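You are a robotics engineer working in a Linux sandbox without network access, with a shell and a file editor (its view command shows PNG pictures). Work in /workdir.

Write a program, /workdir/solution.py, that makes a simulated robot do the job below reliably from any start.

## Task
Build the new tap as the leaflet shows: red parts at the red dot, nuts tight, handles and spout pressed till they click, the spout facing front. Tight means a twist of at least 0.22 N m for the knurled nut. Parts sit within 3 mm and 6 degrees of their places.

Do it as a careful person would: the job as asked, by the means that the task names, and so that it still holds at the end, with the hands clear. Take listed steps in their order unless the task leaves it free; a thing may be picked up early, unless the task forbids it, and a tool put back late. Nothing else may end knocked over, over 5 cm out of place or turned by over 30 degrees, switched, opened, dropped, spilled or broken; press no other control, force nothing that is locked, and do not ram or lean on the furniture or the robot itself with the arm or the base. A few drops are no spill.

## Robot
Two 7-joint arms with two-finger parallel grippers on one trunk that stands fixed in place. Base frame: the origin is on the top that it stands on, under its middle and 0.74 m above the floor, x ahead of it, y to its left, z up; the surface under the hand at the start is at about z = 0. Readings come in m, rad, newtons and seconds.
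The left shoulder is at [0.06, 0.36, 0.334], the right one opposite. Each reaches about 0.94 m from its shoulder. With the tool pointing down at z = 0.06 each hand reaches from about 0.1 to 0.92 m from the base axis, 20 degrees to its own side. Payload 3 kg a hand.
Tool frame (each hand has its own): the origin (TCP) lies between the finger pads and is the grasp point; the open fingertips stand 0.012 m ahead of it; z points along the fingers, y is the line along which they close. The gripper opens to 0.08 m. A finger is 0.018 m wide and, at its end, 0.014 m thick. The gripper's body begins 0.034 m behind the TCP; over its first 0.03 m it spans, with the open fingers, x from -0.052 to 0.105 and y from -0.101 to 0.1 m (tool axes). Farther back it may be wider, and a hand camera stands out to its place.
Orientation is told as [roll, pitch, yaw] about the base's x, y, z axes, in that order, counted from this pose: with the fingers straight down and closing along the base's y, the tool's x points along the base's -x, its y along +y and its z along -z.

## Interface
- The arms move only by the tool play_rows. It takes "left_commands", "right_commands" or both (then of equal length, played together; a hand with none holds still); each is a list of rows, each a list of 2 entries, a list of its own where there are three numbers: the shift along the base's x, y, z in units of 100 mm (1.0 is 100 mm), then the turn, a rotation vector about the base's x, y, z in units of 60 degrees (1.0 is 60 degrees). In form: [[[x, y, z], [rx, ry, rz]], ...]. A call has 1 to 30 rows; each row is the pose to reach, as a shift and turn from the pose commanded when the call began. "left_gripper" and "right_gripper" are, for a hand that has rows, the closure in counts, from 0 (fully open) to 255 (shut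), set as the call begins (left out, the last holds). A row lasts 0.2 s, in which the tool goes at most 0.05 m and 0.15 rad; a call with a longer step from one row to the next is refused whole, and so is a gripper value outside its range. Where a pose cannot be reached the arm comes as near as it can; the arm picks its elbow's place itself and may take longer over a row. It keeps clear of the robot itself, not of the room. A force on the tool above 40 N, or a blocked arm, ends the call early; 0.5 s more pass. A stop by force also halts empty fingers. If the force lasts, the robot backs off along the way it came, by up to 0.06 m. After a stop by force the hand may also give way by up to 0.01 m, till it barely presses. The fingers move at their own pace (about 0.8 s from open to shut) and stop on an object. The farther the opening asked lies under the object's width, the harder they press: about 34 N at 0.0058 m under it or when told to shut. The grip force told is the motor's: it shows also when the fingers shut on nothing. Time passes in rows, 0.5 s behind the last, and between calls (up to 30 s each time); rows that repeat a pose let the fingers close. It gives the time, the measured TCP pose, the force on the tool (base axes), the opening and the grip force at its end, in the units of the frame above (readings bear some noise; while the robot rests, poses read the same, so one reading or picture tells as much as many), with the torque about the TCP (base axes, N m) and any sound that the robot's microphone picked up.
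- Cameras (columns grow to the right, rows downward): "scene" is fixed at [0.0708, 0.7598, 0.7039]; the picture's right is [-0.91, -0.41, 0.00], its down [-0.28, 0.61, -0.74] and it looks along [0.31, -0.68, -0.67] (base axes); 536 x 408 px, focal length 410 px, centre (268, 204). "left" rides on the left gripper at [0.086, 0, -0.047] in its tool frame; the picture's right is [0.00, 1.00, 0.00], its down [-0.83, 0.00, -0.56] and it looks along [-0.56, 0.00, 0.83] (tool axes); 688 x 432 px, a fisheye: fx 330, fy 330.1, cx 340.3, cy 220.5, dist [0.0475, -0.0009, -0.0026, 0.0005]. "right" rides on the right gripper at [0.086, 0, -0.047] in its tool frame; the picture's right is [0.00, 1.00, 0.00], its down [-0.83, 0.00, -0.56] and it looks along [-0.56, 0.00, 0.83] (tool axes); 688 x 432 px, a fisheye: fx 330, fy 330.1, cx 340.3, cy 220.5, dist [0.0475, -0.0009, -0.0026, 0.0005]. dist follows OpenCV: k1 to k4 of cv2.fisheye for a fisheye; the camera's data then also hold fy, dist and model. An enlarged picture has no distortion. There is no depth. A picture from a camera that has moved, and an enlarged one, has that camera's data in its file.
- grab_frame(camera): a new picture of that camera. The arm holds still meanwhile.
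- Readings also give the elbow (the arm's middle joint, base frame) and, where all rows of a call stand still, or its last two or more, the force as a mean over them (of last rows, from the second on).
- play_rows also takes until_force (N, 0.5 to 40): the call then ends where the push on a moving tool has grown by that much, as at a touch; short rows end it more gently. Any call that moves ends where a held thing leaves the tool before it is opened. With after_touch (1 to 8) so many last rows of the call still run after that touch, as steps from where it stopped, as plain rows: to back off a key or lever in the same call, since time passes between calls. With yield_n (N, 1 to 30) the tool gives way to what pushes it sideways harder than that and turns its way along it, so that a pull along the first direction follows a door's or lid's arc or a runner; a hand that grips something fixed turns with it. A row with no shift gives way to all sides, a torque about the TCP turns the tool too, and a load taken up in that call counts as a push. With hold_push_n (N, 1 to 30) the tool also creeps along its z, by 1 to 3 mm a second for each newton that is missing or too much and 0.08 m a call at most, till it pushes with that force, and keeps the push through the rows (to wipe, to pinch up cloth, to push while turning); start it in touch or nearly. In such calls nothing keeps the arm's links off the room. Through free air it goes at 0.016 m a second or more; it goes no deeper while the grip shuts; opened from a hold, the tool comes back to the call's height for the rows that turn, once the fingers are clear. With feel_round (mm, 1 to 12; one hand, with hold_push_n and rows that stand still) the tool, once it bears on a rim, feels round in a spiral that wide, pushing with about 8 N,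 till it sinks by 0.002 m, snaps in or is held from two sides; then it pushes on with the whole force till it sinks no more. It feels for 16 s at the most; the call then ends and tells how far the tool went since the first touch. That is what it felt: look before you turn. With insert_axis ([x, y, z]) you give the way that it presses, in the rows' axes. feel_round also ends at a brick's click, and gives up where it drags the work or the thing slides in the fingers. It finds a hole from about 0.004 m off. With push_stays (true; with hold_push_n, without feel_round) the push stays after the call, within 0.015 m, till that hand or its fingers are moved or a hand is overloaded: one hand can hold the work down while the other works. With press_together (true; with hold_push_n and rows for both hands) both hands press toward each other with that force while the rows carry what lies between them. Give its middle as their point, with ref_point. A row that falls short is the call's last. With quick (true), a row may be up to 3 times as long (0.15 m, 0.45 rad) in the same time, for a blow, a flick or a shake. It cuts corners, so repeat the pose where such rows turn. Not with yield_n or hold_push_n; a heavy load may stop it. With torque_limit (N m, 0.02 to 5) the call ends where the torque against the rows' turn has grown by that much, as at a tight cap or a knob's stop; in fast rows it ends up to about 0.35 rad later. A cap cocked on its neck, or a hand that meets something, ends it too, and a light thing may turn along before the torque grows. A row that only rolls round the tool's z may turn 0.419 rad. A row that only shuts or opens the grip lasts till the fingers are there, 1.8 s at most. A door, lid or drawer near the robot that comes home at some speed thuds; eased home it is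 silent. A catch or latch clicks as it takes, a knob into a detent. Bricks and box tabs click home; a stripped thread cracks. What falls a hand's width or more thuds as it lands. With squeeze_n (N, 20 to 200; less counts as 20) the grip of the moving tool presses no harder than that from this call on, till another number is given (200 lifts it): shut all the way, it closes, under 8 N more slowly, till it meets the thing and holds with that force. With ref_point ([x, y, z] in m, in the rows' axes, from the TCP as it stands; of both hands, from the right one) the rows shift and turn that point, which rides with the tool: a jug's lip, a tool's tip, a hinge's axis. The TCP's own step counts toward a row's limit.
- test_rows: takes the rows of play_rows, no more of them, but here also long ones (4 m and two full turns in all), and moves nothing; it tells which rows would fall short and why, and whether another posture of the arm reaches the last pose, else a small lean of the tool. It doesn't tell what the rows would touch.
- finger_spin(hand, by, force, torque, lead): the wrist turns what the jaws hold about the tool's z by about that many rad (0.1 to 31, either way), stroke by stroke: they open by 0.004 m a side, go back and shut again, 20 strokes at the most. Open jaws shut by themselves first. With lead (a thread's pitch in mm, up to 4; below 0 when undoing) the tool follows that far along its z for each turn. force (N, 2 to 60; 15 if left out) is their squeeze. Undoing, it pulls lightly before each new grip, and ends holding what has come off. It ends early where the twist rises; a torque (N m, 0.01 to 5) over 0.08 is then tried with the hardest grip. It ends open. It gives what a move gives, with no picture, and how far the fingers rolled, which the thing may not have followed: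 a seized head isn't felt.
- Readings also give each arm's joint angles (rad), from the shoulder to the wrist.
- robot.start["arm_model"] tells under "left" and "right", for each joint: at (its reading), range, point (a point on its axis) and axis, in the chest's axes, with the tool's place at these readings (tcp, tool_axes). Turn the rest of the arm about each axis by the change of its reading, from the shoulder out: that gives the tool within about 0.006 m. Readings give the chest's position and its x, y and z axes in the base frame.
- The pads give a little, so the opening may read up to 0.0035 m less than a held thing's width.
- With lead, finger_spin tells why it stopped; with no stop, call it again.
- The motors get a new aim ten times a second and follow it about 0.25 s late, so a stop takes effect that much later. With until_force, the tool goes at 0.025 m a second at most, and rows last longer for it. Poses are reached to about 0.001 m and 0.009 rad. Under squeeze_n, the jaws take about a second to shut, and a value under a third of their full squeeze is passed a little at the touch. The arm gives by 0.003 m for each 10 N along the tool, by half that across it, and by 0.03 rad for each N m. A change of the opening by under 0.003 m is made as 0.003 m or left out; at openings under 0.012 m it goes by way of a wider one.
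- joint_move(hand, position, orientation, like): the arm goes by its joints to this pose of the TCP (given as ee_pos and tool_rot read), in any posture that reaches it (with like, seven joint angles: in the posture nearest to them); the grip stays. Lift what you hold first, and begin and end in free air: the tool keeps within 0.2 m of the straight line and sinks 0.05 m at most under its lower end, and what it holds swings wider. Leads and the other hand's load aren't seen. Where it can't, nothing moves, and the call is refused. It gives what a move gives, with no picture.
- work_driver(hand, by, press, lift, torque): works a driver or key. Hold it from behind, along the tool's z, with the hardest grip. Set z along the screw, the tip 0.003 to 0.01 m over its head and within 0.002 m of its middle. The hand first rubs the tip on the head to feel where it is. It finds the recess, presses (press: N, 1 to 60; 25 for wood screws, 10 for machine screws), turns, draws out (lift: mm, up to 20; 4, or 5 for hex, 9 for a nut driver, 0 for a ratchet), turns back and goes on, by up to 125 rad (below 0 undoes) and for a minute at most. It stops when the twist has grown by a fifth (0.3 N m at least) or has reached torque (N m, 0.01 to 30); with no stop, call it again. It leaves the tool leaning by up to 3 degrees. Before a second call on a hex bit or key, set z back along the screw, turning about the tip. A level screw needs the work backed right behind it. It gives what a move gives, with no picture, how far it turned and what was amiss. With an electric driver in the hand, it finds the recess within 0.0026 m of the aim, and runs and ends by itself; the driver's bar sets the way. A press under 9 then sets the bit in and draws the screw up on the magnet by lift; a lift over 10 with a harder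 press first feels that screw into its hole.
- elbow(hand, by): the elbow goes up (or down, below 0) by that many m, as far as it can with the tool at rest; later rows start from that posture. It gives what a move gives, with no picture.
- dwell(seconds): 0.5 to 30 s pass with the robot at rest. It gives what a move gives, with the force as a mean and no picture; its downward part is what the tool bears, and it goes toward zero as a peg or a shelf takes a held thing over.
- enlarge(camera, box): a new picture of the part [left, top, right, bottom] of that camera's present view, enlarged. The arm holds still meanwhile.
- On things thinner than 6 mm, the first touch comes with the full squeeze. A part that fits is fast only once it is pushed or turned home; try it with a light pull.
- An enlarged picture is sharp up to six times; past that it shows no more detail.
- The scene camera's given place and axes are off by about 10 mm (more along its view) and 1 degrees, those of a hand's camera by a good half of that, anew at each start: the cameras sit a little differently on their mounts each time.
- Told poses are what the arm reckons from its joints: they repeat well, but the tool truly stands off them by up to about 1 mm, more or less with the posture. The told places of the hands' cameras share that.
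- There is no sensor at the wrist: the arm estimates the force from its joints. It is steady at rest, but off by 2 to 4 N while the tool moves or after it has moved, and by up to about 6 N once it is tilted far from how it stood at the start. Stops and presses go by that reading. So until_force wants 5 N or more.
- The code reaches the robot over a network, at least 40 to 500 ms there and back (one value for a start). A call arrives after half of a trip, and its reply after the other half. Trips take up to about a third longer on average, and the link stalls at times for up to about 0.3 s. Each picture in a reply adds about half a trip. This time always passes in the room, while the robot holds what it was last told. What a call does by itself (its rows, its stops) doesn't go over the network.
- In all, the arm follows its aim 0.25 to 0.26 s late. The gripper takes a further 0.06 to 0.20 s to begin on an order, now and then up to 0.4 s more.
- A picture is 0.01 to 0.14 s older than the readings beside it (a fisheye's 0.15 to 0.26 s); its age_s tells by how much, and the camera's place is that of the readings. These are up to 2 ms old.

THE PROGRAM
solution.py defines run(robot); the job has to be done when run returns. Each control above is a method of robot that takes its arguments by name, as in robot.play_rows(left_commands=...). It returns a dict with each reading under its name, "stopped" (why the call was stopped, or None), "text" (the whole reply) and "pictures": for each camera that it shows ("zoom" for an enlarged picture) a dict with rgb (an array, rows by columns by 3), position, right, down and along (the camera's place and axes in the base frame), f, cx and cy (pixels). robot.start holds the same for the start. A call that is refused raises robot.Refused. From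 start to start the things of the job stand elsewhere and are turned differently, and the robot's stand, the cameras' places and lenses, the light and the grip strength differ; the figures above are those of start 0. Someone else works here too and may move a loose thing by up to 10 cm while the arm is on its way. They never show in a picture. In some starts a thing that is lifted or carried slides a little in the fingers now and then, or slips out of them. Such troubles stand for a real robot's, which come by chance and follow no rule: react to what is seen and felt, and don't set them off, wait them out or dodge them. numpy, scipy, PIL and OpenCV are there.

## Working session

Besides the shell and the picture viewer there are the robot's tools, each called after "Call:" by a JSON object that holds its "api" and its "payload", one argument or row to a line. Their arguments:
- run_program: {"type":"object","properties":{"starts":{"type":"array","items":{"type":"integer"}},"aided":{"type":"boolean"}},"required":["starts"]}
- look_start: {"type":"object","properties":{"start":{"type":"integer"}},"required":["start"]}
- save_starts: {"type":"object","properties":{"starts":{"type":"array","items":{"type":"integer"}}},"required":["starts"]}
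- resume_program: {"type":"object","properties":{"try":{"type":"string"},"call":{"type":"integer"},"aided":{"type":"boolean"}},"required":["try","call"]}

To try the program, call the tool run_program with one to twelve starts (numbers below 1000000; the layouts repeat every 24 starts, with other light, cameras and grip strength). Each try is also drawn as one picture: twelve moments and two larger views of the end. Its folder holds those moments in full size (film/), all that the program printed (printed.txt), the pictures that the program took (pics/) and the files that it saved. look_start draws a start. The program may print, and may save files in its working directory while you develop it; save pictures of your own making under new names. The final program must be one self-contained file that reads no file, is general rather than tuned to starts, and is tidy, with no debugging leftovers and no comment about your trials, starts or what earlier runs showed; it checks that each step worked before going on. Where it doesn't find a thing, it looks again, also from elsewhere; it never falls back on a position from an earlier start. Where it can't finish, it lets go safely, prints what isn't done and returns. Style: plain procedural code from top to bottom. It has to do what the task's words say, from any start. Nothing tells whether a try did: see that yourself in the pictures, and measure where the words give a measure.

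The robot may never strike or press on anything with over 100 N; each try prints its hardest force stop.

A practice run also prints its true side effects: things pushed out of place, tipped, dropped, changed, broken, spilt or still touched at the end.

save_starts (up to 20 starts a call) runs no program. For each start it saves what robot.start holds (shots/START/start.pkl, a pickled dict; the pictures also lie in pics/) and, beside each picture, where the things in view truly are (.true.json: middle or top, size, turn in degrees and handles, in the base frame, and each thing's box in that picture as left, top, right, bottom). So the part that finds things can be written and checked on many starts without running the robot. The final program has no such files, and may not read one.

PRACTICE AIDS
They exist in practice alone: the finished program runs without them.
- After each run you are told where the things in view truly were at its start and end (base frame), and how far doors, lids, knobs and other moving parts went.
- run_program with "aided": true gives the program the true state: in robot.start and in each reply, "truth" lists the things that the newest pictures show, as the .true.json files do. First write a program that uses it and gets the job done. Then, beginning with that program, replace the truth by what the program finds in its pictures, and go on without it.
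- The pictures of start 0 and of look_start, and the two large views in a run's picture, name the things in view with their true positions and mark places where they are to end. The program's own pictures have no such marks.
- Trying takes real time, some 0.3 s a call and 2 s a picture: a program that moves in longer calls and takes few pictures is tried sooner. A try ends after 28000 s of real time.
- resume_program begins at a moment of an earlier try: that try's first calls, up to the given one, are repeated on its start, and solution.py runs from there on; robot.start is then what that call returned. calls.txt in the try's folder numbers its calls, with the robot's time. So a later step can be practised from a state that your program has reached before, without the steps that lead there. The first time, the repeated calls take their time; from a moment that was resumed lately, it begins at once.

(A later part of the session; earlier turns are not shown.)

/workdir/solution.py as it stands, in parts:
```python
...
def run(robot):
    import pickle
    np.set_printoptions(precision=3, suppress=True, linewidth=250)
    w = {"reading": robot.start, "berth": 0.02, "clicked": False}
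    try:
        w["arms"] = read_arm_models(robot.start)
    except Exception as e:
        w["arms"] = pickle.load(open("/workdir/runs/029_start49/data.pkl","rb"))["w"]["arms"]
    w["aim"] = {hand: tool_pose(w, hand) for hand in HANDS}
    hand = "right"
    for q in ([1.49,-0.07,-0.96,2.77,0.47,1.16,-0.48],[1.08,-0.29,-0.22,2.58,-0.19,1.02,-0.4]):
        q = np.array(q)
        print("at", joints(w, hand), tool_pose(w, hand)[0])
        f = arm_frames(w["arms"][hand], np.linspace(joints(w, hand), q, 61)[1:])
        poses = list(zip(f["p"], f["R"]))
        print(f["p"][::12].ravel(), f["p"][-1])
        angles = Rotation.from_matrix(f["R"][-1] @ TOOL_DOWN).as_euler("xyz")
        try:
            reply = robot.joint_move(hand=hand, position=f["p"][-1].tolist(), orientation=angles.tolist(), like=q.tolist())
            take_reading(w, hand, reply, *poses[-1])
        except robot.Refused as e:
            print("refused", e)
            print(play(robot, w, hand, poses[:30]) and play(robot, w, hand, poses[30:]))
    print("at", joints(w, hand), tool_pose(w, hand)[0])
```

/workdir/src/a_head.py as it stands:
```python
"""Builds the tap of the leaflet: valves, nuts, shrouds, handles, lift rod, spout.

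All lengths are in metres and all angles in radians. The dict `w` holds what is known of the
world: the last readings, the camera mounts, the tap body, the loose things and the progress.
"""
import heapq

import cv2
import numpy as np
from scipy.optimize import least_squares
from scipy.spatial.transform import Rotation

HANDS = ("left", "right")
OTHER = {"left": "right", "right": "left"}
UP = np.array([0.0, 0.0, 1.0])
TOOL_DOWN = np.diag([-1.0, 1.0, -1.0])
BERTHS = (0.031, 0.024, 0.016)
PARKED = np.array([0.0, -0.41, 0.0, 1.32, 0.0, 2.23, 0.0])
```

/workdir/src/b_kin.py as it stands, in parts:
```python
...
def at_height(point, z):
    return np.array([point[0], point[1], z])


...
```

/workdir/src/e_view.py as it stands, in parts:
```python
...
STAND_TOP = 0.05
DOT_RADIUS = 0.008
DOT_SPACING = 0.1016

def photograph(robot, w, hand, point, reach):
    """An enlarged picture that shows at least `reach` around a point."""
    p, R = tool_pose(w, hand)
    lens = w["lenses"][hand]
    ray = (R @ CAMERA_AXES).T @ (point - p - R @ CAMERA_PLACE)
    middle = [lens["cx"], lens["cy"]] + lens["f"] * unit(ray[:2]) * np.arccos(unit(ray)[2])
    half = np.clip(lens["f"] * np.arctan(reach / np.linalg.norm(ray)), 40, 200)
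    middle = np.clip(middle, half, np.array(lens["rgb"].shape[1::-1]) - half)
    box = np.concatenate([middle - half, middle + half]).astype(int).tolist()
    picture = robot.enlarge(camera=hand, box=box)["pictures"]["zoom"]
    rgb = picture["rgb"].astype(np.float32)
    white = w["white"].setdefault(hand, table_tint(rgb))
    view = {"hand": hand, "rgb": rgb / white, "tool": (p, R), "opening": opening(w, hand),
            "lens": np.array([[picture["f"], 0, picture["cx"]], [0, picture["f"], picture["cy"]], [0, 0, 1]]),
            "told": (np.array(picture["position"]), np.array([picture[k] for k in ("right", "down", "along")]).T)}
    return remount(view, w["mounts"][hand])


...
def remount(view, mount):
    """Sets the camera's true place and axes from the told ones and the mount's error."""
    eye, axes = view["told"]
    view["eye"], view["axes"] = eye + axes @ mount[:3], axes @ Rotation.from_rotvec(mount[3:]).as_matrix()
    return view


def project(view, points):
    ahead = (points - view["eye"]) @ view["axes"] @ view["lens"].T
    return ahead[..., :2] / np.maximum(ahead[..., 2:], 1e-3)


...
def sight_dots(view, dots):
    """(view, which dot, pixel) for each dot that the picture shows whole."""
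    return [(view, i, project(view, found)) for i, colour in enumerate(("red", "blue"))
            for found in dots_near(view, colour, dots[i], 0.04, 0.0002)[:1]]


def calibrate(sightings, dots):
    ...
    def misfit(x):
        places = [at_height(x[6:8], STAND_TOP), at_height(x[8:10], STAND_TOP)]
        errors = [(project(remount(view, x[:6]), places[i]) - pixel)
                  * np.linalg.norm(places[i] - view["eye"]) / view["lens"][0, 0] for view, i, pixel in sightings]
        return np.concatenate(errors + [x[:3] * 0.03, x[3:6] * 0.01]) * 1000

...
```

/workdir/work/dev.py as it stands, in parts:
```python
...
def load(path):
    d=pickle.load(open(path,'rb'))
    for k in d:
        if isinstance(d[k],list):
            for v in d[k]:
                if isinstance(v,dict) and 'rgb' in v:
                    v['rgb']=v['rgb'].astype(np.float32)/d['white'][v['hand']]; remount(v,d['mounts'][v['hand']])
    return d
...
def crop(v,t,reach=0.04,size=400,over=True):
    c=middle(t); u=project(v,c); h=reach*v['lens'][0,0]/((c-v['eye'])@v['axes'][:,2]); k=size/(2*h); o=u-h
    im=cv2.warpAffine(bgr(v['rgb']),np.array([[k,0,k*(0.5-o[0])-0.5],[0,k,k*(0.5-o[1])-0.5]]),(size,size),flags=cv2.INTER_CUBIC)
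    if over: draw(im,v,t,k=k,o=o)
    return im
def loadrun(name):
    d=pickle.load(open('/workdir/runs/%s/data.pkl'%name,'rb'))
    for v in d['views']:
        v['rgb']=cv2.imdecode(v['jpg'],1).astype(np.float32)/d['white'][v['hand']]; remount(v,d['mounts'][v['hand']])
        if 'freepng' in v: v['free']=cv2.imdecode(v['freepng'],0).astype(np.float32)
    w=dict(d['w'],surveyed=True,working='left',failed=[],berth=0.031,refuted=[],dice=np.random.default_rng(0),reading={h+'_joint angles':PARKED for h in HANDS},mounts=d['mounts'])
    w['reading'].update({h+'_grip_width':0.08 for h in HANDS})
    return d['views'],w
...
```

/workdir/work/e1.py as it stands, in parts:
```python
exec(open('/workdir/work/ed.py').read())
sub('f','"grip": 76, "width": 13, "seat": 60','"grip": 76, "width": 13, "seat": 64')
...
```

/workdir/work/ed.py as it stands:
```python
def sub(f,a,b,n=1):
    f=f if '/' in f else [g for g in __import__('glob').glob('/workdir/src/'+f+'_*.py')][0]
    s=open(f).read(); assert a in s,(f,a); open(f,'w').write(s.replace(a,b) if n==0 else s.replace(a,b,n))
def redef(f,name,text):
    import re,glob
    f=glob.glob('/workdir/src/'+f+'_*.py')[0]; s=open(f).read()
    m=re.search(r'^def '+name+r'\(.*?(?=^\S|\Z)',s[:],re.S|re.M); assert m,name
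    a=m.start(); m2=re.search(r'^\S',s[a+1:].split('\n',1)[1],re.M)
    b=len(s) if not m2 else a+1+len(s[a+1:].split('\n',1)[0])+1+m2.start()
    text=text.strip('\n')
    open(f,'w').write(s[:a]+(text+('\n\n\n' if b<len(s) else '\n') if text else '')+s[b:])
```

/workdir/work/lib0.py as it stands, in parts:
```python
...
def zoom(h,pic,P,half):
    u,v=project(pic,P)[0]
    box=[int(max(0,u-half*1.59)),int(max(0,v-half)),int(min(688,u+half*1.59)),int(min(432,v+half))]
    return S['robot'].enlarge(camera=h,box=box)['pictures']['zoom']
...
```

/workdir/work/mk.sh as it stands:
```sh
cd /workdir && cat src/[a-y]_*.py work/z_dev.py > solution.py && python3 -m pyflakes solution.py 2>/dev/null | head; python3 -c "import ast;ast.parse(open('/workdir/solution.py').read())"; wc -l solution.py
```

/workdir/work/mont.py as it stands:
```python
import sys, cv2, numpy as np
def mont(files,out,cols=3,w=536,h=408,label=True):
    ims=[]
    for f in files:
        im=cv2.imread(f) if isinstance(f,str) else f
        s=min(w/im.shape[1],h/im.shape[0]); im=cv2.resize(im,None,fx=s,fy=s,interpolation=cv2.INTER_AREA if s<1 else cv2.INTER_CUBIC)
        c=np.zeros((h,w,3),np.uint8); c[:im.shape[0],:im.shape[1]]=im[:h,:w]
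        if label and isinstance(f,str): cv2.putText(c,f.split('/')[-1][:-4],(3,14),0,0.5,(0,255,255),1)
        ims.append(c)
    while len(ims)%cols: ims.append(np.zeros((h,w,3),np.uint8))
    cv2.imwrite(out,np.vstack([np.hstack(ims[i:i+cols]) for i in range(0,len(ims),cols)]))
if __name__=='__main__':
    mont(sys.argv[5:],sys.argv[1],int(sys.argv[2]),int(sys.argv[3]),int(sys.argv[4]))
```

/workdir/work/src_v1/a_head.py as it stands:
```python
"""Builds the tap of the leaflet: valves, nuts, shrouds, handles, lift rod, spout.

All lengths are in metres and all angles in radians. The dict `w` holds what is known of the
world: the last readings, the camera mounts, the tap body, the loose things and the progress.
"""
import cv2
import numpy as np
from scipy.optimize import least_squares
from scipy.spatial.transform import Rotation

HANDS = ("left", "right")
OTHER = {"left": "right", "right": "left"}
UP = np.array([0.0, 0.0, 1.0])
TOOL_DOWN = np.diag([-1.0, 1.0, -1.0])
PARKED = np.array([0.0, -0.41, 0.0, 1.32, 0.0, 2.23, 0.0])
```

```bash
cd /workdir && cat work/dev.py | head -50; ls runs/029_start54/pics | head -30 | tr '\n' ' '
```

```text
import glob,pickle,sys,json,time,numpy as np,cv2
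np.set_printoptions(precision=4,suppress=True,linewidth=200)
for _f in sorted(glob.glob('/workdir/src/[a-y]_*.py')): exec(compile(open(_f).read(),_f,'exec'))
sys.path.insert(0,'/workdir/work')
from mont import mont
LAY={int(k):v for k,v in json.load(open('/workdir/work/layouts.json')).items()}
def load(path):
    d=pickle.load(open(path,'rb'))
    for k in d:
        if isinstance(d[k],list):
            for v in d[k]:
                if isinstance(v,dict) and 'rgb' in v:
                    v['rgb']=v['rgb'].astype(np.float32)/d['white'][v['hand']]; remount(v,d['mounts'][v['hand']])
    return d
def bgr(rgb,k=1.2): return np.ascontiguousarray(np.clip(rgb[...,::-1]*k,0,255).astype(np.uint8))
A=read_arm_models(pickle.load(open('/workdir/shots/3/start.pkl','rb')))
NM={'red valve':('valve','red'),'blue valve':('valve','blue'),'knurled nut':('nut',None),'chrome shroud':('shroud',None),'red tap handle':('handle','red'),'blue tap handle':('handle','blue')}
def draw(im,v,t,col=(0,255,0),k=1,o=(0,0),r=0):
    e,_=looks(t,v)
    for u in (project(v,t['foot']+e[:,:3]@t['axes'].T)-o+0.5)*k-0.5: cv2.circle(im,(int(u[0]*8),int(u[1]*8)),r*8+4,col,-1,cv2.LINE_AA,3)
def crop(v,t,reach=0.04,size=400,over=True):
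    c=middle(t); u=project(v,c); h=reach*v['lens'][0,0]/((c-v['eye'])@v['axes'][:,2]); k=size/(2*h); o=u-h
    im=cv2.warpAffine(bgr(v['rgb']),np.array([[k,0,k*(0.5-o[0])-0.5],[0,k,k*(0.5-o[1])-0.5]]),(size,size),flags=cv2.INTER_CUBIC)
    if over: draw(im,v,t,k=k,o=o)
    return im
def loadrun(name):
    d=pickle.load(open('/workdir/runs/%s/data.pkl'%name,'rb'))
    for v in d['views']:
        v['rgb']=cv2.imdecode(v['jpg'],1).astype(np.float32)/d['white'][v['hand']]; remount(v,d['mounts'][v['hand']])
        if 'freepng' in v: v['free']=cv2.imdecode(v['freepng'],0).astype(np.float32)
    w=dict(d['w'],surveyed=True,working='left',failed=[],berth=0.031,refuted=[],dice=np.random.default_rng(0),reading={h+'_joint angles':PARKED for h in HANDS},mounts=d['mounts'])
    w['reading'].update({h+'_grip_width':0.08 for h in HANDS})
    return d['views'],w
def log(*a,**k): pass
def errors(*a): return ""
000_left.json 000_left.png 000_right.json 000_right.png 000_scene.json 000_scene.png 005_zoom.json 005_zoom.png 007_zoom.json 007_zoom.png 009_zoom.json 009_zoom.png 012_zoom.json 012_zoom.png 015_zoom.json 015_zoom.png 018_zoom.json 018_zoom.png 023_zoom.json 023_zoom.png 030_zoom.json 030_zoom.png 034_zoom.json 034_zoom.png 037_zoom.json 037_zoom.png 039_zoom.json 039_zoom.png 041_zoom.json 041_zoom.png 
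```

```bash
cd /workdir && sed -i 's/^BERTHS = /FULL_SQUEEZE = 200\nBERTHS = /' src/a_head.py && python3 - <<'E'
exec(open('work/dev.py').read())
V,w=loadrun('029_start54')
print(w['mounts'], w['dots'])
ims=[crop(V[i],V[i]['thing'],0.04,300) for i in (6,12,15,18,21,24)]
fs=sorted(glob.glob('runs/029_start54/pics/*zoom.png'))[3:9]
ims2=[cv2.resize(cv2.imread(f),(300,300)) for f in fs]
cv2.imwrite('work/m54.png',np.vstack([np.hstack(ims),np.hstack(ims2)]))
print([ (i,v['hand'][0],v['tag'],round(v['thing'].get('score',0),2)) for i,v in enumerate(V) if v['tag'] in('close','FITTED')])
E
```

```text
{'left': array([-0.0007, -0.0043,  0.0206,  0.0008, -0.0057, -0.0103]), 'right': array([ 0.0035, -0.0021, -0.0042,  0.0096, -0.0028,  0.0066])} [[ 0.2414 -0.1385  0.05  ]
 [ 0.2429 -0.2389  0.05  ]]
[(6, 'l', 'close', np.float64(0.24)), (8, 'l', 'FITTED', np.float64(0.23)), (9, 'l', 'close', np.float64(0.32)), (11, 'l', 'FITTED', np.float64(0.25)), (12, 'l', 'close', np.float64(0.22)), (15, 'l', 'close', np.float64(0.22)), (17, 'l', 'FITTED', np.float64(0.27)), (18, 'l', 'close', np.float64(0.22)), (20, 'l', 'FITTED', np.float64(0.26)), (21, 'l', 'close', np.float64(0.2)), (23, 'l', 'FITTED', np.float64(0.34)), (24, 'l', 'close', np.float64(0.24)), (26, 'l', 'FITTED', np.float64(0.28)), (27, 'r', 'close', np.float64(0.41)), (29, 'r', 'FITTED', np.float64(0.52)), (30, 'r', 'close', np.float64(0.43)), (32, 'r', 'FITTED', np.float64(0.56)), (34, 'r', 'close', np.float64(0.43)), (37, 'r', 'FITTED', np.float64(0.32)), (39, 'r', 'close', np.float64(0.42)), (42, 'r', 'FITTED', np.float64(0.4))]
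```

View /workdir/work/m54.png

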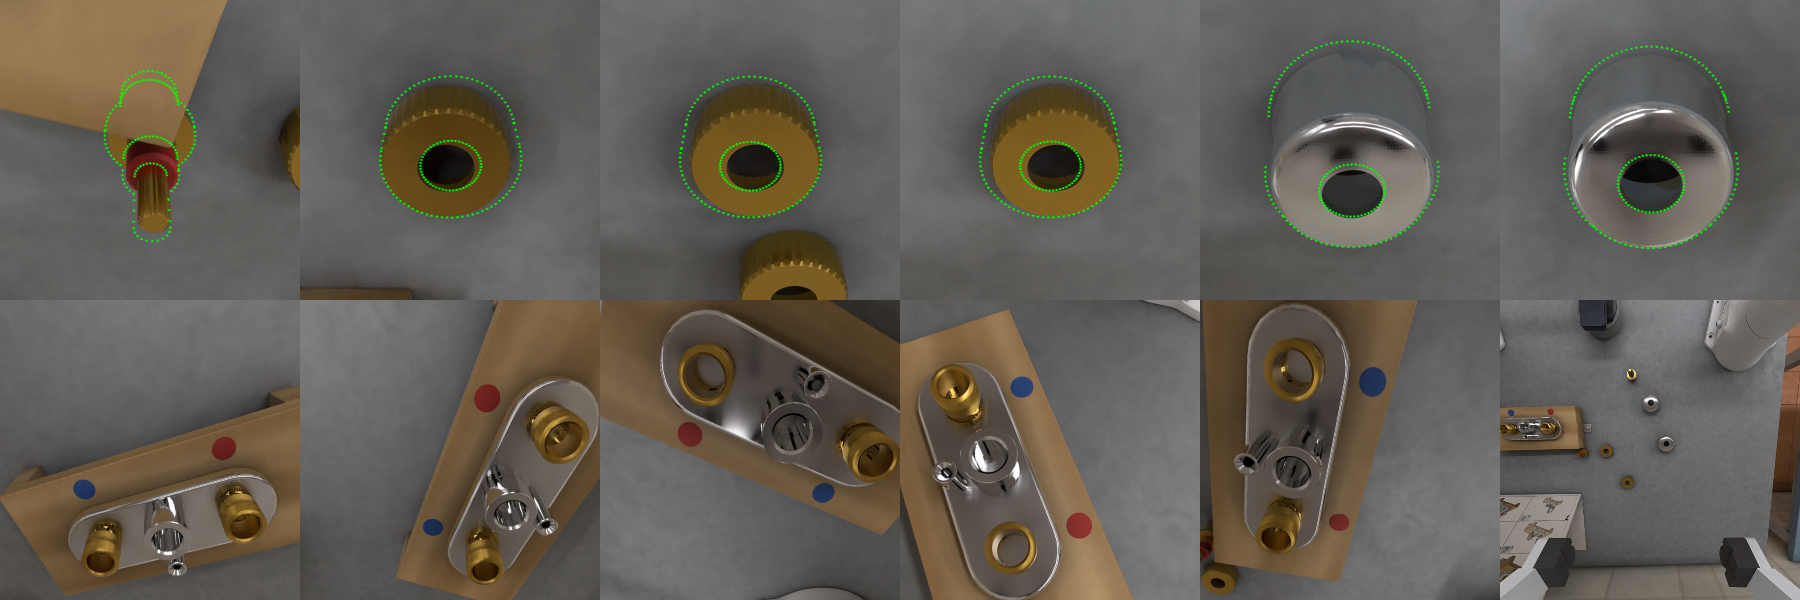

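```bash
cd /workdir && cat runs/029_start54/pics/012_zoom.json | tr -d ' \n' | cut -c1-600; echo; cat > work/t_cal.py <<'E'
exec(open('/workdir/work/dev.py').read())
def getviews(run):
    d=pickle.load(open('runs/%s/data.pkl'%run,'rb'))
    log=[l.split() for l in open('runs/%s/log.txt'%run)]
    ts=[float(l[0]) for l in log if l[1]=='calibrated']
    calls={int(l.split()[0]):float(l.split()[1]) for l in open('runs/%s/calls.txt'%run) if l[0].isdigit()}
    out={'left':[],'right':[]}
    for f in sorted(glob.glob('runs/%s/pics/*zoom.png'%run)):
        n=int(f.split('/')[-1][:3]); t=calls.get(n,calls.get(n-1))
        if t>ts[1]+0.6: break
        hand='left' if t<ts[0]+0.6 else 'right'
        j=json.load(open(f[:-3]+'json'))
        rgb=cv2.imread(f)[...,::-1].astype(np.float32)/d['white'][hand]
        v={'hand':hand,'rgb':rgb,'lens':np.array([[j['f'],0,j['cx']],[0,j['f'],j['cy']],[0,0,1]]),'told':(np.array(j['position']),np.array([j[k] for k in('right','down','along')]).T)}
        remount(v,np.zeros(6))
        s=sight_dots(v,d['w']['dots']); del v['rgb']
        out[hand]+=s
    return out,d['w']['dots']
if __name__=='__main__':
    S={}
    for r in sorted(glob.glob('runs/02[2-9]*')):
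        r=r.split('/')[1]
        try: S[r]=getviews(r)
        except Exception as e: print(r,e)
    pickle.dump(S,open('work/sight.pkl','wb')); print(len(S))
E
python3 work/t_cal.py
```

```text
{"position":[0.1563,-0.1605,0.2578],"right":[0.2941,0.9558,-0.0012],"down":[0.79,-0.2425,0.5632],"along":[0.538,-0.1665,-0.8263],"f":685.0,"cx":343.2,"cy":518.4,"age_s":0.205}

025_start7 [Errno 2] No such file or directory: 'runs/025_start7/data.pkl'
025_start9 [Errno 2] No such file or directory: 'runs/025_start9/data.pkl'
21
```

```bash
cd /workdir && cat > work/t_cal2.py <<'E'
exec(open('/workdir/work/dev.py').read())
S=pickle.load(open('work/sight.pkl','rb'))
def cal(s,dots,foc=False,zs=False,space=0.0,pri=0.03):
    def mis(x):
        P=[at_height(x[6:8],STAND_TOP+x[11]),at_height(x[8:10],STAND_TOP+x[11])]
        e=[]
        for v,i,px in s:
            u=project(remount(v,x[:6]),P[i]); c=v['lens'][:2,2]
            u=c+(u-c)*(1+x[10])
            e.append((u-px)*np.linalg.norm(P[i]-v['eye'])/v['lens'][0,0])
        return np.concatenate(e+[x[:3]*pri,x[3:6]*0.01,[x[10]*(0.001 if foc else 100)],[x[11]*(0.001 if zs else 100)],[space*(np.linalg.norm(P[0]-P[1])-DOT_SPACING)]])*1000
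    f=least_squares(mis,np.concatenate([np.zeros(6),dots[:,:2].ravel(),[0,0]]),loss='soft_l1',f_scale=0.5)
    x=f.x
    return "m%s f%.3f z%.1f d%.1f e%.2f"%(np.round(x[:3]*1000).astype(int),x[10],x[11]*1000,np.linalg.norm(x[6:8]-x[8:10])*1000,np.std(f.fun)),f
if __name__=='__main__':
  seen=set()
  for r,(o,dots) in S.items():
    if r[4:] in seen: continue
    seen.add(r[4:])
    for h in HANDS:
        print(r[9:],h[0],cal(o[h],dots)[0],'|',cal(o[h],dots,foc=True)[0])
E
python3 work/t_cal2.py
```

```text
13 l m[0 0 0] f0.000 z0.0 d102.6 e0.00 | m[0 0 0] f0.000 z0.0 d102.6 e0.00
13 r m[0 0 0] f0.000 z0.0 d102.6 e0.00 | m[0 0 0] f0.000 z0.0 d102.6 e0.00
2 l m[0 0 0] f0.000 z0.0 d102.2 e0.00 | m[0 0 0] f0.000 z0.0 d102.2 e0.00
2 r m[0 0 0] f0.000 z0.0 d102.2 e0.00 | m[0 0 0] f0.000 z0.0 d102.2 e0.00
4 l m[0 0 0] f0.000 z0.0 d101.9 e0.00 | m[0 0 0] f0.000 z0.0 d101.9 e0.00
4 r m[0 0 0] f0.000 z0.0 d101.9 e0.00 | m[0 0 0] f0.000 z0.0 d101.9 e0.00
5 l m[0 0 0] f0.000 z0.0 d102.0 e0.00 | m[0 0 0] f0.000 z0.0 d102.0 e0.00
5 r m[0 0 0] f0.000 z0.0 d102.0 e0.00 | m[0 0 0] f0.000 z0.0 d102.0 e0.00
11 l m[0 0 0] f0.000 z0.0 d101.6 e0.00 | m[0 0 0] f0.000 z0.0 d101.6 e0.00
11 r m[0 0 0] f0.000 z0.0 d101.6 e0.00 | m[0 0 0] f0.000 z0.0 d101.6 e0.00
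3 l m[0 0 0] f0.000 z0.0 d102.1 e0.00 | m[0 0 0] f0.000 z0.0 d102.1 e0.00
3 r m[0 0 0] f0.000 z0.0 d102.1 e0.00 | m[0 0 0] f0.000 z0.0 d102.1 e0.00
7 l m[0 0 0] f0.000 z0.0 d102.3 e0.00 | m[0 0 0] f0.000 z0.0 d102.3 e0.00
7 r m[0 0 0] f0.000 z0.0 d102.3 e0.00 | m[0 0 0] f0.000 z0.0 d102.3 e0.00
9 l m[0 0 0] f0.000 z0.0 d102.1 e0.00 | m[0 0 0] f0.000 z0.0 d102.1 e0.00
9 r m[0 0 0] f0.000 z0.0 d102.1 e0.00 | m[0 0 0] f0.000 z0.0 d102.1 e0.00
8 l m[-3  3  4] f-0.000 z0.0 d102.0 e0.14 | m[-3  3  4] f-0.002 z0.0 d101.9 e0.13
8 r m[-2 -9  1] f-0.000 z-0.0 d101.4 e3.01 | m[ -4 -10  11] f-0.021 z-0.0 d101.1 e3.04
12 l m[-3  6 15] f-0.000 z-0.0 d102.2 e0.14 | m[-3  6 16] f-0.004 z-0.0 d102.0 e0.12
12 r m[0 4 4] f-0.000 z-0.0 d102.0 e1.68 | m[-2  3 11] f-0.019 z0.0 d101.7 e1.45
17 l m[-5 -1  0] f-0.000 z0.0 d102.0 e0.10 | m[-5 -1  0] f-0.001 z0.0 d101.9 e0.10
17 r m[-2  2  1] f-0.000 z0.0 d102.2 e0.09 | m[-2  1  2] f-0.002 z0.0 d102.1 e0.09
18 l m[-1 -4  3] f-0.000 z-0.0 d102.1 e0.10 | m[-1 -4  4] f-0.001 z-0.0 d102.1 e0.10
18 r m[ 0 -8  5] f0.000 z0.0 d102.1 e0.32 | m[ 0 -7  2] f0.008 z0.0 d102.2 e0.31
48 l m[  0  -4 -15] f-0.000 z-0.0 d102.4 e0.70 | m[  0  -4 -13] f-0.005 z0.0 d102.1 e0.70
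48 r m[2 2 6] f-0.000 z-0.0 d101.0 e2.42 | m[2 2 6] f-0.001 z-0.0 d101.0 e2.42
49 l m[9 1 7] f0.000 z0.0 d102.0 e0.09 | m[9 1 6] f0.001 z0.0 d102.0 e0.09
49 r m[2 1 3] f-0.000 z0.0 d102.6 e3.24 | m[ 2  0 10] f-0.016 z0.0 d102.2 e3.25
54 l m[ 0 -4 21] f0.000 z0.0 d98.6 e0.53 | m[ 1 -2 11] f0.038 z0.0 d100.0 e0.33
54 r m[ 1 -6 -5] f-0.000 z-0.0 d102.3 e1.91 | m[ 0 -9 20] f-0.054 z-0.0 d101.6 e1.00
55 l m[-1 -1 -2] f-0.000 z0.0 d102.6 e0.16 | m[-1 -1 -1] f-0.002 z0.0 d102.4 e0.16
55 r m[ 2 -2  2] f0.000 z0.0 d101.2 e2.32 | m[ 2 -2  0] f0.004 z0.0 d101.3 e2.34
56 l m[-7 -6 -9] f-0.000 z-0.0 d102.8 e0.26 | m[-7 -7 -8] f-0.002 z0.0 d102.7 e0.26
56 r m[ -4  -5 -11] f-0.000 z-0.0 d101.7 e1.05 | m[-4 -5 -9] f-0.003 z-0.0 d101.7 e1.04
57 l m[-5  1 -5] f-0.000 z-0.0 d102.8 e0.91 | m[-5  1 -3] f-0.005 z-0.0 d102.6 e0.93
57 r m[-1  0 -6] f-0.000 z-0.0 d102.6 e1.59 | m[-1 -2  4] f-0.023 z-0.0 d101.3 e1.48
```

```bash
cd /workdir && python3 - <<'E'
s=open('work/t_cal.py').read()
s=s.replace("""        if t>ts[1]+0.6: break
        hand='left' if t<ts[0]+0.6 else 'right'
        j=json.load(open(f[:-3]+'json'))
""","""        j=json.load(open(f[:-3]+'json'))
        hi=j['position'][2]>0.53
        if hi and not was: k+=1; m=0
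        was=hi; m+=not hi
        if k>2 or m>7 or j['position'][2]<0.2: break
        hand=HANDS[k-1]
""").replace("    out={'left'","    k=0;was=False\n    out={'left'").replace("02[2-9]","02[7-9]")
open('work/t_cal.py','w').write(s)
E
python3 work/t_cal.py && python3 work/t_cal2.py | grep -v "e0.00" | sed 's/f-\?0.000 z-\?0.0//; s/z-\?0.0//' && python3 - <<'E'
__name__='x'
exec(open('work/t_cal2.py').read())
for r,h in (('029_start54','left'),('029_start54','right'),('029_start57','left'),('029_start48','left')):
    o,dots=S[r]; t,f=cal(o[h],dots)
    print(r,h,t)
    print(' '.join('%d:z%.2f(%.1f,%.1f)'%(i,v['eye'][2],*f.fun[2*k:2*k+2]) for k,(v,i,px) in enumerate(o[h])))
E
```

```text
10
12 l m[-3  6 15]  d102.2 e0.18 | m[-3  5 16] f-0.003  d102.0 e0.17
12 r m[2 2 2]  d101.8 e0.10 | m[2 2 2] f0.001  d101.9 e0.10
17 l m[-5 -1 -1]  d102.0 e0.11 | m[-5 -1 -1] f0.001  d102.0 e0.11
17 r m[-6 -1  0]  d102.2 e0.12 | m[-6 -1 -1] f0.002  d102.3 e0.11
18 l m[-1 -4  3]  d102.1 e0.19 | m[-1 -4  4] f-0.001  d102.1 e0.19
18 r m[ 2 -5  8]  d102.4 e0.14 | m[ 2 -6  9] f-0.005  d102.3 e0.12
48 l m[  0  -4 -15]  d102.4 e0.65 | m[  0  -4 -13] f-0.005  d102.1 e0.64
48 r m[4 2 3]  d101.7 e0.19 | m[4 3 2] f0.006  d101.8 e0.17
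49 l m[9 1 7]  d102.0 e0.10 | m[9 1 7] f0.001  d102.0 e0.10
49 r m[-2 -7  1]  d102.2 e0.11 | m[-2 -7  2] f-0.002  d102.1 e0.10
54 l m[-1 -4 21]  d98.8 e0.56 | m[ 1 -2 11] f0.037  d100.2 e0.41
54 r m[ 4 -2 -4]  d102.1 e0.48 | m[ 4 -3 -3] f-0.004  d102.0 e0.48
55 l m[-1 -1 -2]  d102.5 e0.35 | m[-1 -1  0] f-0.006  d102.2 e0.33
55 r m[ 4 -1  1]  d101.3 e0.25 | m[ 3  0 -3] f0.011  d101.7 e0.16
56 l m[-7 -7 -9]  d102.7 e0.26 | m[-7 -7 -7] f-0.005  d102.5 e0.25
56 r m[ -5  -4 -11]  d102.1 e0.26 | m[ -5  -3 -13] f0.005  d102.3 e0.24
57 l m[-6  1 -5]  d102.8 e0.87 | m[-5  1 -4] f-0.003  d102.6 e0.89
57 r m[ 2  1 -6]  d102.6 e0.29 | m[ 2  1 -2] f-0.011  d101.9 e0.21
029_start54 left m[-1 -4 21] f0.000 z0.0 d98.8 e0.56
0:z0.53(-2.3,0.1) 1:z0.53(-0.4,-0.1) 0:z0.53(0.5,-0.2) 0:z0.24(0.3,0.2) 1:z0.24(0.4,0.0) 0:z0.24(-0.5,-0.1) 1:z0.24(-0.4,-0.2) 0:z0.24(0.3,0.0) 1:z0.24(0.2,0.1) 0:z0.29(0.3,0.5) 1:z0.29(1.1,1.2) 0:z0.24(-0.3,-0.5) 1:z0.24(-0.7,-0.5)
029_start54 right m[ 4 -2 -4] f-0.000 z-0.0 d102.1 e0.48
0:z0.55(-0.2,0.2) 1:z0.55(-0.1,0.2) 0:z0.55(0.1,0.1) 1:z0.55(-0.2,0.1) 0:z0.55(0.7,-0.2) 1:z0.55(0.6,-0.3) 0:z0.33(-0.2,-1.2) 1:z0.33(-0.1,-1.3) 0:z0.33(0.2,0.2) 1:z0.33(-0.1,0.2) 0:z0.31(-0.3,-0.6) 1:z0.31(-0.2,-0.4) 0:z0.28(-0.5,0.9) 1:z0.28(-1.0,0.3) 0:z0.31(0.2,1.0) 1:z0.31(0.1,1.0) 0:z0.28(0.7,-0.3) 1:z0.28(0.5,-0.3)
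029_start57 left m[-6  1 -5] f-0.000 z-0.0 d102.8 e0.87
0:z0.56(0.1,0.2) 1:z0.56(-0.2,0.2) 0:z0.56(-1.0,0.6) 0:z0.56(3.6,-0.5) 1:z0.56(3.8,-0.4) 0:z0.26(0.3,0.2) 1:z0.26(0.3,0.2) 0:z0.26(0.0,0.2) 1:z0.26(0.3,0.1) 0:z0.31(-0.3,0.1) 1:z0.31(-0.3,0.4) 0:z0.26(-0.5,0.1) 1:z0.26(-0.6,-0.3) 0:z0.31(0.1,-0.9) 1:z0.31(0.2,-1.1) 0:z0.26(-0.1,0.1) 1:z0.26(-0.0,-0.2)
029_start48 left m[  0  -4 -15] f-0.000 z-0.0 d102.4 e0.65
0:z0.56(-0.0,0.1) 1:z0.56(-0.2,-0.0) 0:z0.56(-0.1,0.2) 1:z0.56(-0.4,0.0) 0:z0.56(3.0,-0.0) 1:z0.56(2.9,-0.1) 0:z0.27(0.1,-0.4) 1:z0.27(0.2,-0.2) 0:z0.27(-0.3,0.5) 1:z0.27(-0.1,0.4) 0:z0.32(-0.1,-0.1) 1:z0.32(0.2,0.0) 0:z0.27(0.0,-0.1) 1:z0.27(-0.1,-0.3) 0:z0.32(-0.3,0.0) 1:z0.32(0.0,-0.2) 0:z0.27(0.1,0.1) 1:z0.27(-0.0,0.2)
```

```bash
cd /workdir && python3 - <<'E'
exec(open('work/ed.py').read())
sub('e','DOT_SPACING = 0.1016','DOT_SPACING = 0.102')
sub('f','0.0508','0.051',0)
sub('e','''    """An enlarged picture that shows at least `reach` around a point."""
''','''    """An enlarged picture that shows at least `reach` around a point, taken once the arm has settled."""
    w["reading"] = robot.dwell(seconds=0.5)
''')
sub('e','''        return np.concatenate(errors + [x[:3] * 0.03, x[3:6] * 0.01]) * 1000''','''        stretch = np.linalg.norm(places[0] - places[1]) - DOT_SPACING
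        return np.concatenate(errors + [x[:3] * 0.03, x[3:6] * 0.01, [3 * stretch]]) * 1000''')
__name__='x'
exec(open('work/t_cal2.py').read())
for r,h in (('029_start54','left'),('029_start57','left'),('029_start48','left'),('029_start49','left')):
    o,dots=S[r]; print(cal(o[h],dots,space=3)[0])
E
sh work/mk.sh
```

```text
m[-2 -4 15] f0.000 z-0.0 d101.9 e0.81
m[-6  1 -4] f-0.000 z-0.0 d102.1 e0.87
m[  0  -4 -15] f-0.000 z-0.0 d102.1 e0.65
m[9 1 7] f0.000 z0.0 d102.0 e0.10
1805 solution.py
```

Call:
{"api": "run_program", "payload": {
  "starts": [54,58,60,62,63,64],
  "aided": true
}}

```text
start 54: the program ran to its end; ended at 750 s after 441 calls; force stops 0; side effects: none; picture: runs/034_start54/film.png
truly, at the start (base frame, m): red valve middle [0.351, -0.071, 0.03], turned 146.0 degrees; chrome shroud middle [0.218, 0.123, 0.018], turned 74.0 degrees; blue valve middle [0.145, 0.072, 0.03], turned 78.0 degrees; chrome shroud middle [0.326, 0.164, 0.018], turned -43.0 degrees; lift rod middle [0.423, -0.403, 0.046], turned -93.0 degrees; knurled nut middle [0.347, -0.007, 0.008], turned -116.0 degrees; red tap handle middle [0.24, -0.53, 0.016], turned -61.0 degrees; knurled nut middle [0.441, 0.051, 0.008], turned 131.0 degrees; blue tap handle middle [0.239, -0.436, 0.016], turned -126.0 degrees; curved spout middle [0.415, -0.532, 0.083], turned -3.0 degrees; parts block middle [0.419, -0.452, 0.014], turned -93.0 degrees; leaflet middle [0.575, -0.301, 0.133], turned -89.0 degrees
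truly, at the end (base frame, m): red valve middle [0.282, -0.136, 0.094], turned 84.0 degrees; chrome shroud middle [0.285, -0.238, 0.082], turned 15.0 degrees; chrome shroud middle [0.283, -0.137, 0.082], turned -103.0 degrees; lift rod middle [0.304, -0.189, 0.104], turned -47.0 degrees; knurled nut middle [0.283, -0.136, 0.086], turned 180.0 degrees; red tap handle middle [0.282, -0.136, 0.124], turned 0.0 degrees; knurled nut middle [0.285, -0.238, 0.086], turned 14.0 degrees; blue tap handle middle [0.284, -0.238, 0.124], turned -112.0 degrees; curved spout middle [0.237, -0.188, 0.144], turned -89.0 degrees
The tap is built.

start 58: the program ran to its end; ended at 739 s after 417 calls; force stops 0; side effects: none; picture: runs/034_start58/film.png
truly, at the start (base frame, m): red valve middle [0.239, 0.217, 0.03], turned -87.0 degrees; chrome shroud middle [0.543, 0.235, 0.018], turned 168.0 degrees; blue valve middle [0.149, -0.071, 0.03], turned 93.0 degrees; chrome shroud middle [0.124, 0.185, 0.018], turned -1.0 degrees; lift rod middle [0.341, -0.266, 0.046], turned -87.0 degrees; knurled nut middle [0.173, 0.038, 0.008], turned 39.0 degrees; red tap handle middle [0.197, -0.272, 0.016], turned -77.0 degrees; knurled nut middle [0.283, 0.155, 0.008], turned -20.0 degrees; blue tap handle middle [0.153, -0.171, 0.016], turned -61.0 degrees; curved spout middle [0.347, -0.395, 0.083], turned 4.0 degrees; leaflet middle [0.492, -0.072, 0.133], turned -87.0 degrees; parts block middle [0.342, -0.315, 0.014], turned -86.0 degrees
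truly, at the end (base frame, m): red valve middle [0.279, -0.013, 0.094], turned -57.0 degrees; chrome shroud middle [0.278, -0.012, 0.082], turned 108.0 degrees; chrome shroud middle [0.291, -0.114, 0.082], turned -31.0 degrees; lift rod middle [0.306, -0.059, 0.104], turned 63.0 degrees; red tap handle middle [0.279, -0.013, 0.124], turned -92.0 degrees; knurled nut middle [0.279, -0.012, 0.085], turned -28.0 degrees; blue tap handle middle [0.29, -0.114, 0.124], turned -106.0 degrees; curved spout middle [0.238, -0.068, 0.144], turned -84.0 degrees
The tap is built.

start 60: the program ran to its end; ended at 746 s after 404 calls; force stops 0; side effects: none; picture: runs/034_start60/film.png
truly, at the start (base frame, m): red valve middle [0.208, 0.25, 0.03], turned -60.0 degrees; chrome shroud middle [0.147, -0.035, 0.018], turned 8.0 degrees; blue valve middle [0.378, 0.097, 0.03], turned -97.0 degrees; chrome shroud middle [0.459, 0.28, 0.018], turned -118.0 degrees; lift rod middle [0.422, -0.126, 0.046], turned -90.0 degrees; knurled nut middle [0.269, 0.226, 0.008], turned 23.0 degrees; red tap handle middle [0.221, -0.332, 0.016], turned -118.0 degrees; knurled nut middle [0.257, 0.323, 0.008], turned 17.0 degrees; blue tap handle middle [0.285, -0.177, 0.016], turned 107.0 degrees; curved spout middle [0.421, -0.255, 0.083], turned 0.0 degrees; leaflet middle [0.599, -0.004, 0.133], turned -92.0 degrees; parts block middle [0.421, -0.174, 0.014], turned -90.0 degrees
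truly, at the end (base frame, m): red valve middle [0.278, 0.062, 0.094], turned -31.0 degrees; chrome shroud middle [0.283, -0.039, 0.082], turned 23.0 degrees; blue valve middle [0.284, -0.04, 0.094], turned -67.0 degrees; chrome shroud middle [0.278, 0.062, 0.082], turned -148.0 degrees; lift rod middle [0.301, 0.012, 0.104], turned 61.0 degrees; knurled nut middle [0.279, 0.062, 0.086], turned -68.0 degrees; red tap handle middle [0.278, 0.062, 0.124], turned 152.0 degrees; knurled nut middle [0.284, -0.04, 0.085], turned -35.0 degrees; blue tap handle middle [0.284, -0.04, 0.124], turned -178.0 degrees; curved spout middle [0.234, 0.009, 0.144], turned -88.0 degrees
The tap is built.

start 62: the program ran to its end; ended at 705 s after 367 calls; force stops 0; side effects: none; picture: runs/034_start62/film.png
truly, at the start (base frame, m): red valve middle [0.189, 0.283, 0.03], turned -105.0 degrees; chrome shroud middle [0.359, 0.347, 0.018], turned 66.0 degrees; blue valve middle [0.127, 0.126, 0.03], turned 78.0 degrees; chrome shroud middle [0.413, -0.023, 0.018], turned -95.0 degrees; lift rod middle [0.407, -0.179, 0.046], turned -106.0 degrees; knurled nut middle [0.179, 0.141, 0.008], turned -172.0 degrees; red tap handle middle [0.173, -0.275, 0.016], turned -86.0 degrees; knurled nut middle [0.421, 0.153, 0.008], turned -70.0 degrees; blue tap handle middle [0.113, -0.16, 0.016], turned -180.0 degrees; curved spout middle [0.37, -0.303, 0.083], turned -16.0 degrees; leaflet middle [0.598, 0.04, 0.133], turned -87.0 degrees; parts block middle [0.392, -0.226, 0.014], turned -106.0 degrees
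truly, at the end (base frame, m): chrome shroud middle [0.286, 0.011, 0.082], turned 66.0 degrees; chrome shroud middle [0.291, -0.092, 0.084], turned -140.0 degrees; lift rod middle [0.309, -0.042, 0.104], turned 44.0 degrees; red tap handle middle [0.286, 0.01, 0.124], turned -146.0 degrees; knurled nut middle [0.286, 0.01, 0.086], turned -46.0 degrees; blue tap handle middle [0.291, -0.092, 0.124], turned -104.0 degrees; curved spout middle [0.242, -0.043, 0.144], turned -87.0 degrees
The tap is built.

start 63: the program ran to its end; ended at 733 s after 398 calls; force stops 0; side effects: none; picture: runs/034_start63/film.png
truly, at the start (base frame, m): red valve middle [0.147, 0.107, 0.03], turned 169.0 degrees; chrome shroud middle [0.407, 0.136, 0.018], turned 155.0 degrees; blue valve middle [0.146, 0.239, 0.03], turned 139.0 degrees; chrome shroud middle [0.241, 0.27, 0.018], turned -6.0 degrees; lift rod middle [0.425, -0.15, 0.046], turned -100.0 degrees; knurled nut middle [0.413, 0.231, 0.008], turned -119.0 degrees; red tap handle middle [0.141, -0.215, 0.016], turned 89.0 degrees; knurled nut middle [0.34, 0.329, 0.008], turned -157.0 degrees; blue tap handle middle [0.228, -0.034, 0.016], turned -93.0 degrees; curved spout middle [0.401, -0.277, 0.083], turned -10.0 degrees; leaflet middle [0.637, 0.029, 0.133], turned -90.0 degrees; parts block middle [0.415, -0.198, 0.014], turned -100.0 degrees
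truly, at the end (base frame, m): chrome shroud middle [0.305, 0.091, 0.082], turned -162.0 degrees; chrome shroud middle [0.308, -0.011, 0.082], turned -95.0 degrees; lift rod middle [0.325, 0.041, 0.104], turned 155.0 degrees; knurled nut middle [0.306, 0.091, 0.086], turned -103.0 degrees; red tap handle middle [0.306, 0.091, 0.124], turned 44.0 degrees; knurled nut middle [0.308, -0.011, 0.086], turned -175.0 degrees; blue tap handle middle [0.308, -0.012, 0.124], turned -93.0 degrees; curved spout middle [0.26, 0.039, 0.144], turned -90.0 degrees
The tap is built.

start 64: the program ran to its end; ended at 803 s after 419 calls; force stops 0; side effects: none; picture: runs/034_start64/film.png
truly, at the start (base frame, m): red valve middle [0.106, 0.218, 0.03], turned -38.0 degrees; chrome shroud middle [0.558, 0.371, 0.018], turned -105.0 degrees; blue valve middle [0.412, 0.308, 0.03], turned -73.0 degrees; chrome shroud middle [0.179, 0.43, 0.018], turned 66.0 degrees; lift rod middle [0.434, -0.061, 0.046], turned -111.0 degrees; knurled nut middle [0.239, 0.167, 0.008], turned -52.0 degrees; red tap handle middle [0.174, -0.159, 0.016], turned 77.0 degrees; knurled nut middle [0.322, 0.332, 0.008], turned -105.0 degrees; blue tap handle middle [0.135, -0.022, 0.016], turned -7.0 degrees; curved spout middle [0.387, -0.182, 0.083], turned -21.0 degrees; leaflet middle [0.615, 0.052, 0.133], turned -94.0 degrees; parts block middle [0.416, -0.106, 0.014], turned -111.0 degrees
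truly, at the end (base frame, m): chrome shroud middle [0.315, 0.105, 0.082], turned -165.0 degrees; blue valve middle [0.315, 0.003, 0.094], turned -117.0 degrees; chrome shroud middle [0.315, 0.002, 0.082], turned -138.0 degrees; lift rod middle [0.336, 0.052, 0.104], turned 25.0 degrees; knurled nut middle [0.315, 0.003, 0.086], turned 36.0 degrees; red tap handle middle [0.315, 0.105, 0.124], turned 137.0 degrees; knurled nut middle [0.315, 0.105, 0.086], turned -78.0 degrees; blue tap handle middle [0.315, 0.003, 0.124], turned -6.0 degrees; curved spout middle [0.268, 0.054, 0.144], turned -91.0 degrees
The tap is built.
```

```bash
cd /workdir && python3 work/show.py 034 10 170; grep -h calibrated runs/034*/log.txt | awk '{printf "%s %s %s; ", $3,$4,$NF}'; echo; grep -h -A14 "PLAN spout" runs/034*/log.txt | grep snap | cut -c1-70; grep -A9 "PLAN shroud blue" runs/034_start62/log.txt | cut -c1-120; python3 - <<'E'
import pickle
d=pickle.load(open('/workdir/runs/034_start62/data.pkl','rb'))
for i,v in enumerate(d['views']):
    s=[(t['centre'],t['tilt'],t['foot_top_z']) for t in v['truth'] or [] if 'shroud' in t['name'] and abs(t['centre'][1]+0.092)<0.01]
    if s: print(i,v['tag'],round(v['t']),s)
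E
```

```text
== 034_start54
[valve blue] 145 lifted 0.0142 hand:err[ -0.7 1.1 -19.4]
[valve blue] 146 OFFWAY left [ 0. 0. 0. 0. 0. -0. 0.]
[shroud red] 549 over [-0.3 0.4 0. ] hand:err[-0.2 0.7 -3.9] #22
[shroud red] 551 aligned hand:err[-0.2 0. -4.1]
[shroud red] 556 lowered 3.2 hand:err[-0.8 -0.1 -3.2]
[spout spout] 738 pressed 22 snap -3.4 19.8 hand:err[-1. -0.9 3.4] yaw-179.0/-179.3 F[-0.3, 6.9, 1.1]
== 034_start58
[handle red] 556 REFUSED left [ 0.03 -0.41 -0.02 1.32 -0. 2.23 0.01] [ 1.07 0.63 0.27 1.85 0.06 0.66 -1.52]
== 034_start60
[valve red] 104 REFUSED right [ 1.41 -0.22 -0.3 2.66 -0.1 0.7 -3.29] [ 1.43 0.54 -0.1 1.92 0.08 0.69 -1.65]
== 034_start62
[valve red] 129 REFUSED right [ 0.78 0.41 0.15 1.77 -0.12 0.59 -1.11] [ 1.09 0.58 0.28 1.92 -0.01 0.53 -0.82]
[handle red] 514 REFUSED left [ 0.01 -0.41 -0.01 1.32 0. 2.23 0. ] [ 1.1 0.6 0.27 1.91 0.06 0.58 -1.3 ]
[handle red] 533 !! left [ 0.176 -0.272 0.096] left hand out of reach, approached as far as the arm can: row 1 (row 1: the arm would meet the robot's body; short by 0.014 m and 0.0 ra
[handle red] 533 descent failed [-1. 0. 74.] left hand out of reach, approached as far as the arm can: row 1 (row 1: the arm would meet the robot's body; short by 0.014 m and 0.0 rad)
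[rod rod] 647 FITTED rod 0.29 0 err[ 0.5 -2.3 -0. ] tilt4/0.0 #35
== 034_start63
[shroud blue] 523 REFUSED right [ 0.92 0.15 0.15 2.35 -0.03 0.64 -2.6 ] [ 1.3 0.62 -0.01 1.8 0.01 0.73 -1.1 ]
== 034_start64
[shroud blue] 573 OFFWAY left [ 0.54 0.32 0.5 -0.79 0.08 0.46 -0.07]
left 13 0.15; right 18 0.39; left 16 0.11; right 17 0.2; left 17 0.12; right 17 0.14; left 16 0.07; right 17 0.15; left 17 0.43; right 16 0.14; left 17 0.13; right 16 0.23; 
738 pressed 22 snap -3.4 19.8 hand:err[-1.  -0.9  3.4] yaw-179.0/-179.
735 pressed 29 snap -0.7 23.8 hand:err[-0.9 -0.3  0.8] yaw-178.0/-177.
693 pressed 29 snap -0.2 26.3 hand:err[-0.6  1.1  0.1] yaw-177.0/-177.
722 pressed 22 snap -2.3 18.9 hand:err[-1.4  0.5  2.3] yaw-180.0/-178.
792 pressed 29 snap -2.2 27.2 hand:err[-1.4  1.1  2. ] yaw-181.0/-179.
473 PLAN shroud blue ('right', 0.1, None, None, 0.0)
479 close 0.45 err[-0.2 -0.7  0. ] #21
485 gripped 0.044 33.0 hand:err[-0.1 -0.5 -0. ]
487 lifted 0.044 hand:err[ 0.  -0.8 -0.1]
491 over [-0.   0.1  0. ] hand:err[-0.2 -0.6 -0.2] #22
493 aligned hand:err[-0.3 -1.   0.2]
499 lowered 2.1 hand:err[-0.5  0.1 -0.1]
503 FITTED shroud 0.45 0 err[0.  0.6 2. ] #23
503 PLAN handle red ('left', 2.2, None, None, -0.2)
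514 REFUSED left [ 0.01 -0.41 -0.01  1.32  0.    2.23  0.  ] [ 1.1   0.6   0.27  1.91  0.06  0.58 -1.3 ]
22 over 491 [([0.291, -0.092, 0.162], 0, [0.144, 0.18])]
23 FITTED 503 [([0.291, -0.091, 0.084], 0, [0.066, 0.102])]
24 close 531 [([0.291, -0.091, 0.084], 0, [0.066, 0.102])]
25 close 542 [([0.291, -0.091, 0.084], 0, [0.066, 0.102])]
26 over 556 [([0.291, -0.091, 0.084], 0, [0.066, 0.102])]
27 FITTED 572 [([0.291, -0.091, 0.084], 0, [0.066, 0.102])]
28 close 578 [([0.291, -0.091, 0.084], 0, [0.066, 0.102])]
29 over 590 [([0.291, -0.091, 0.084], 0, [0.066, 0.102])]
30 FITTED 607 [([0.291, -0.092, 0.084], 0, [0.066, 0.102])]
31 block 613 [([0.291, -0.092, 0.084], 0, [0.066, 0.102])]
32 close 615 [([0.291, -0.092, 0.084], 0, [0.066, 0.102])]
33 drawn 626 [([0.291, -0.092, 0.084], 0, [0.066, 0.102])]
34 over 636 [([0.291, -0.092, 0.084], 0, [0.066, 0.102])]
35 FITTED 647 [([0.291, -0.092, 0.084], 0, [0.066, 0.102])]
36 block 653 [([0.291, -0.092, 0.084], 0, [0.066, 0.102])]
37 close 655 [([0.291, -0.092, 0.084], 0, [0.066, 0.102])]
38 drawn 666 [([0.291, -0.092, 0.084], 0, [0.066, 0.102])]
39 over 673 [([0.291, -0.092, 0.084], 0, [0.066, 0.102])]
40 FITTED 700 [([0.291, -0.092, 0.084], 0, [0.066, 0.102])]
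```

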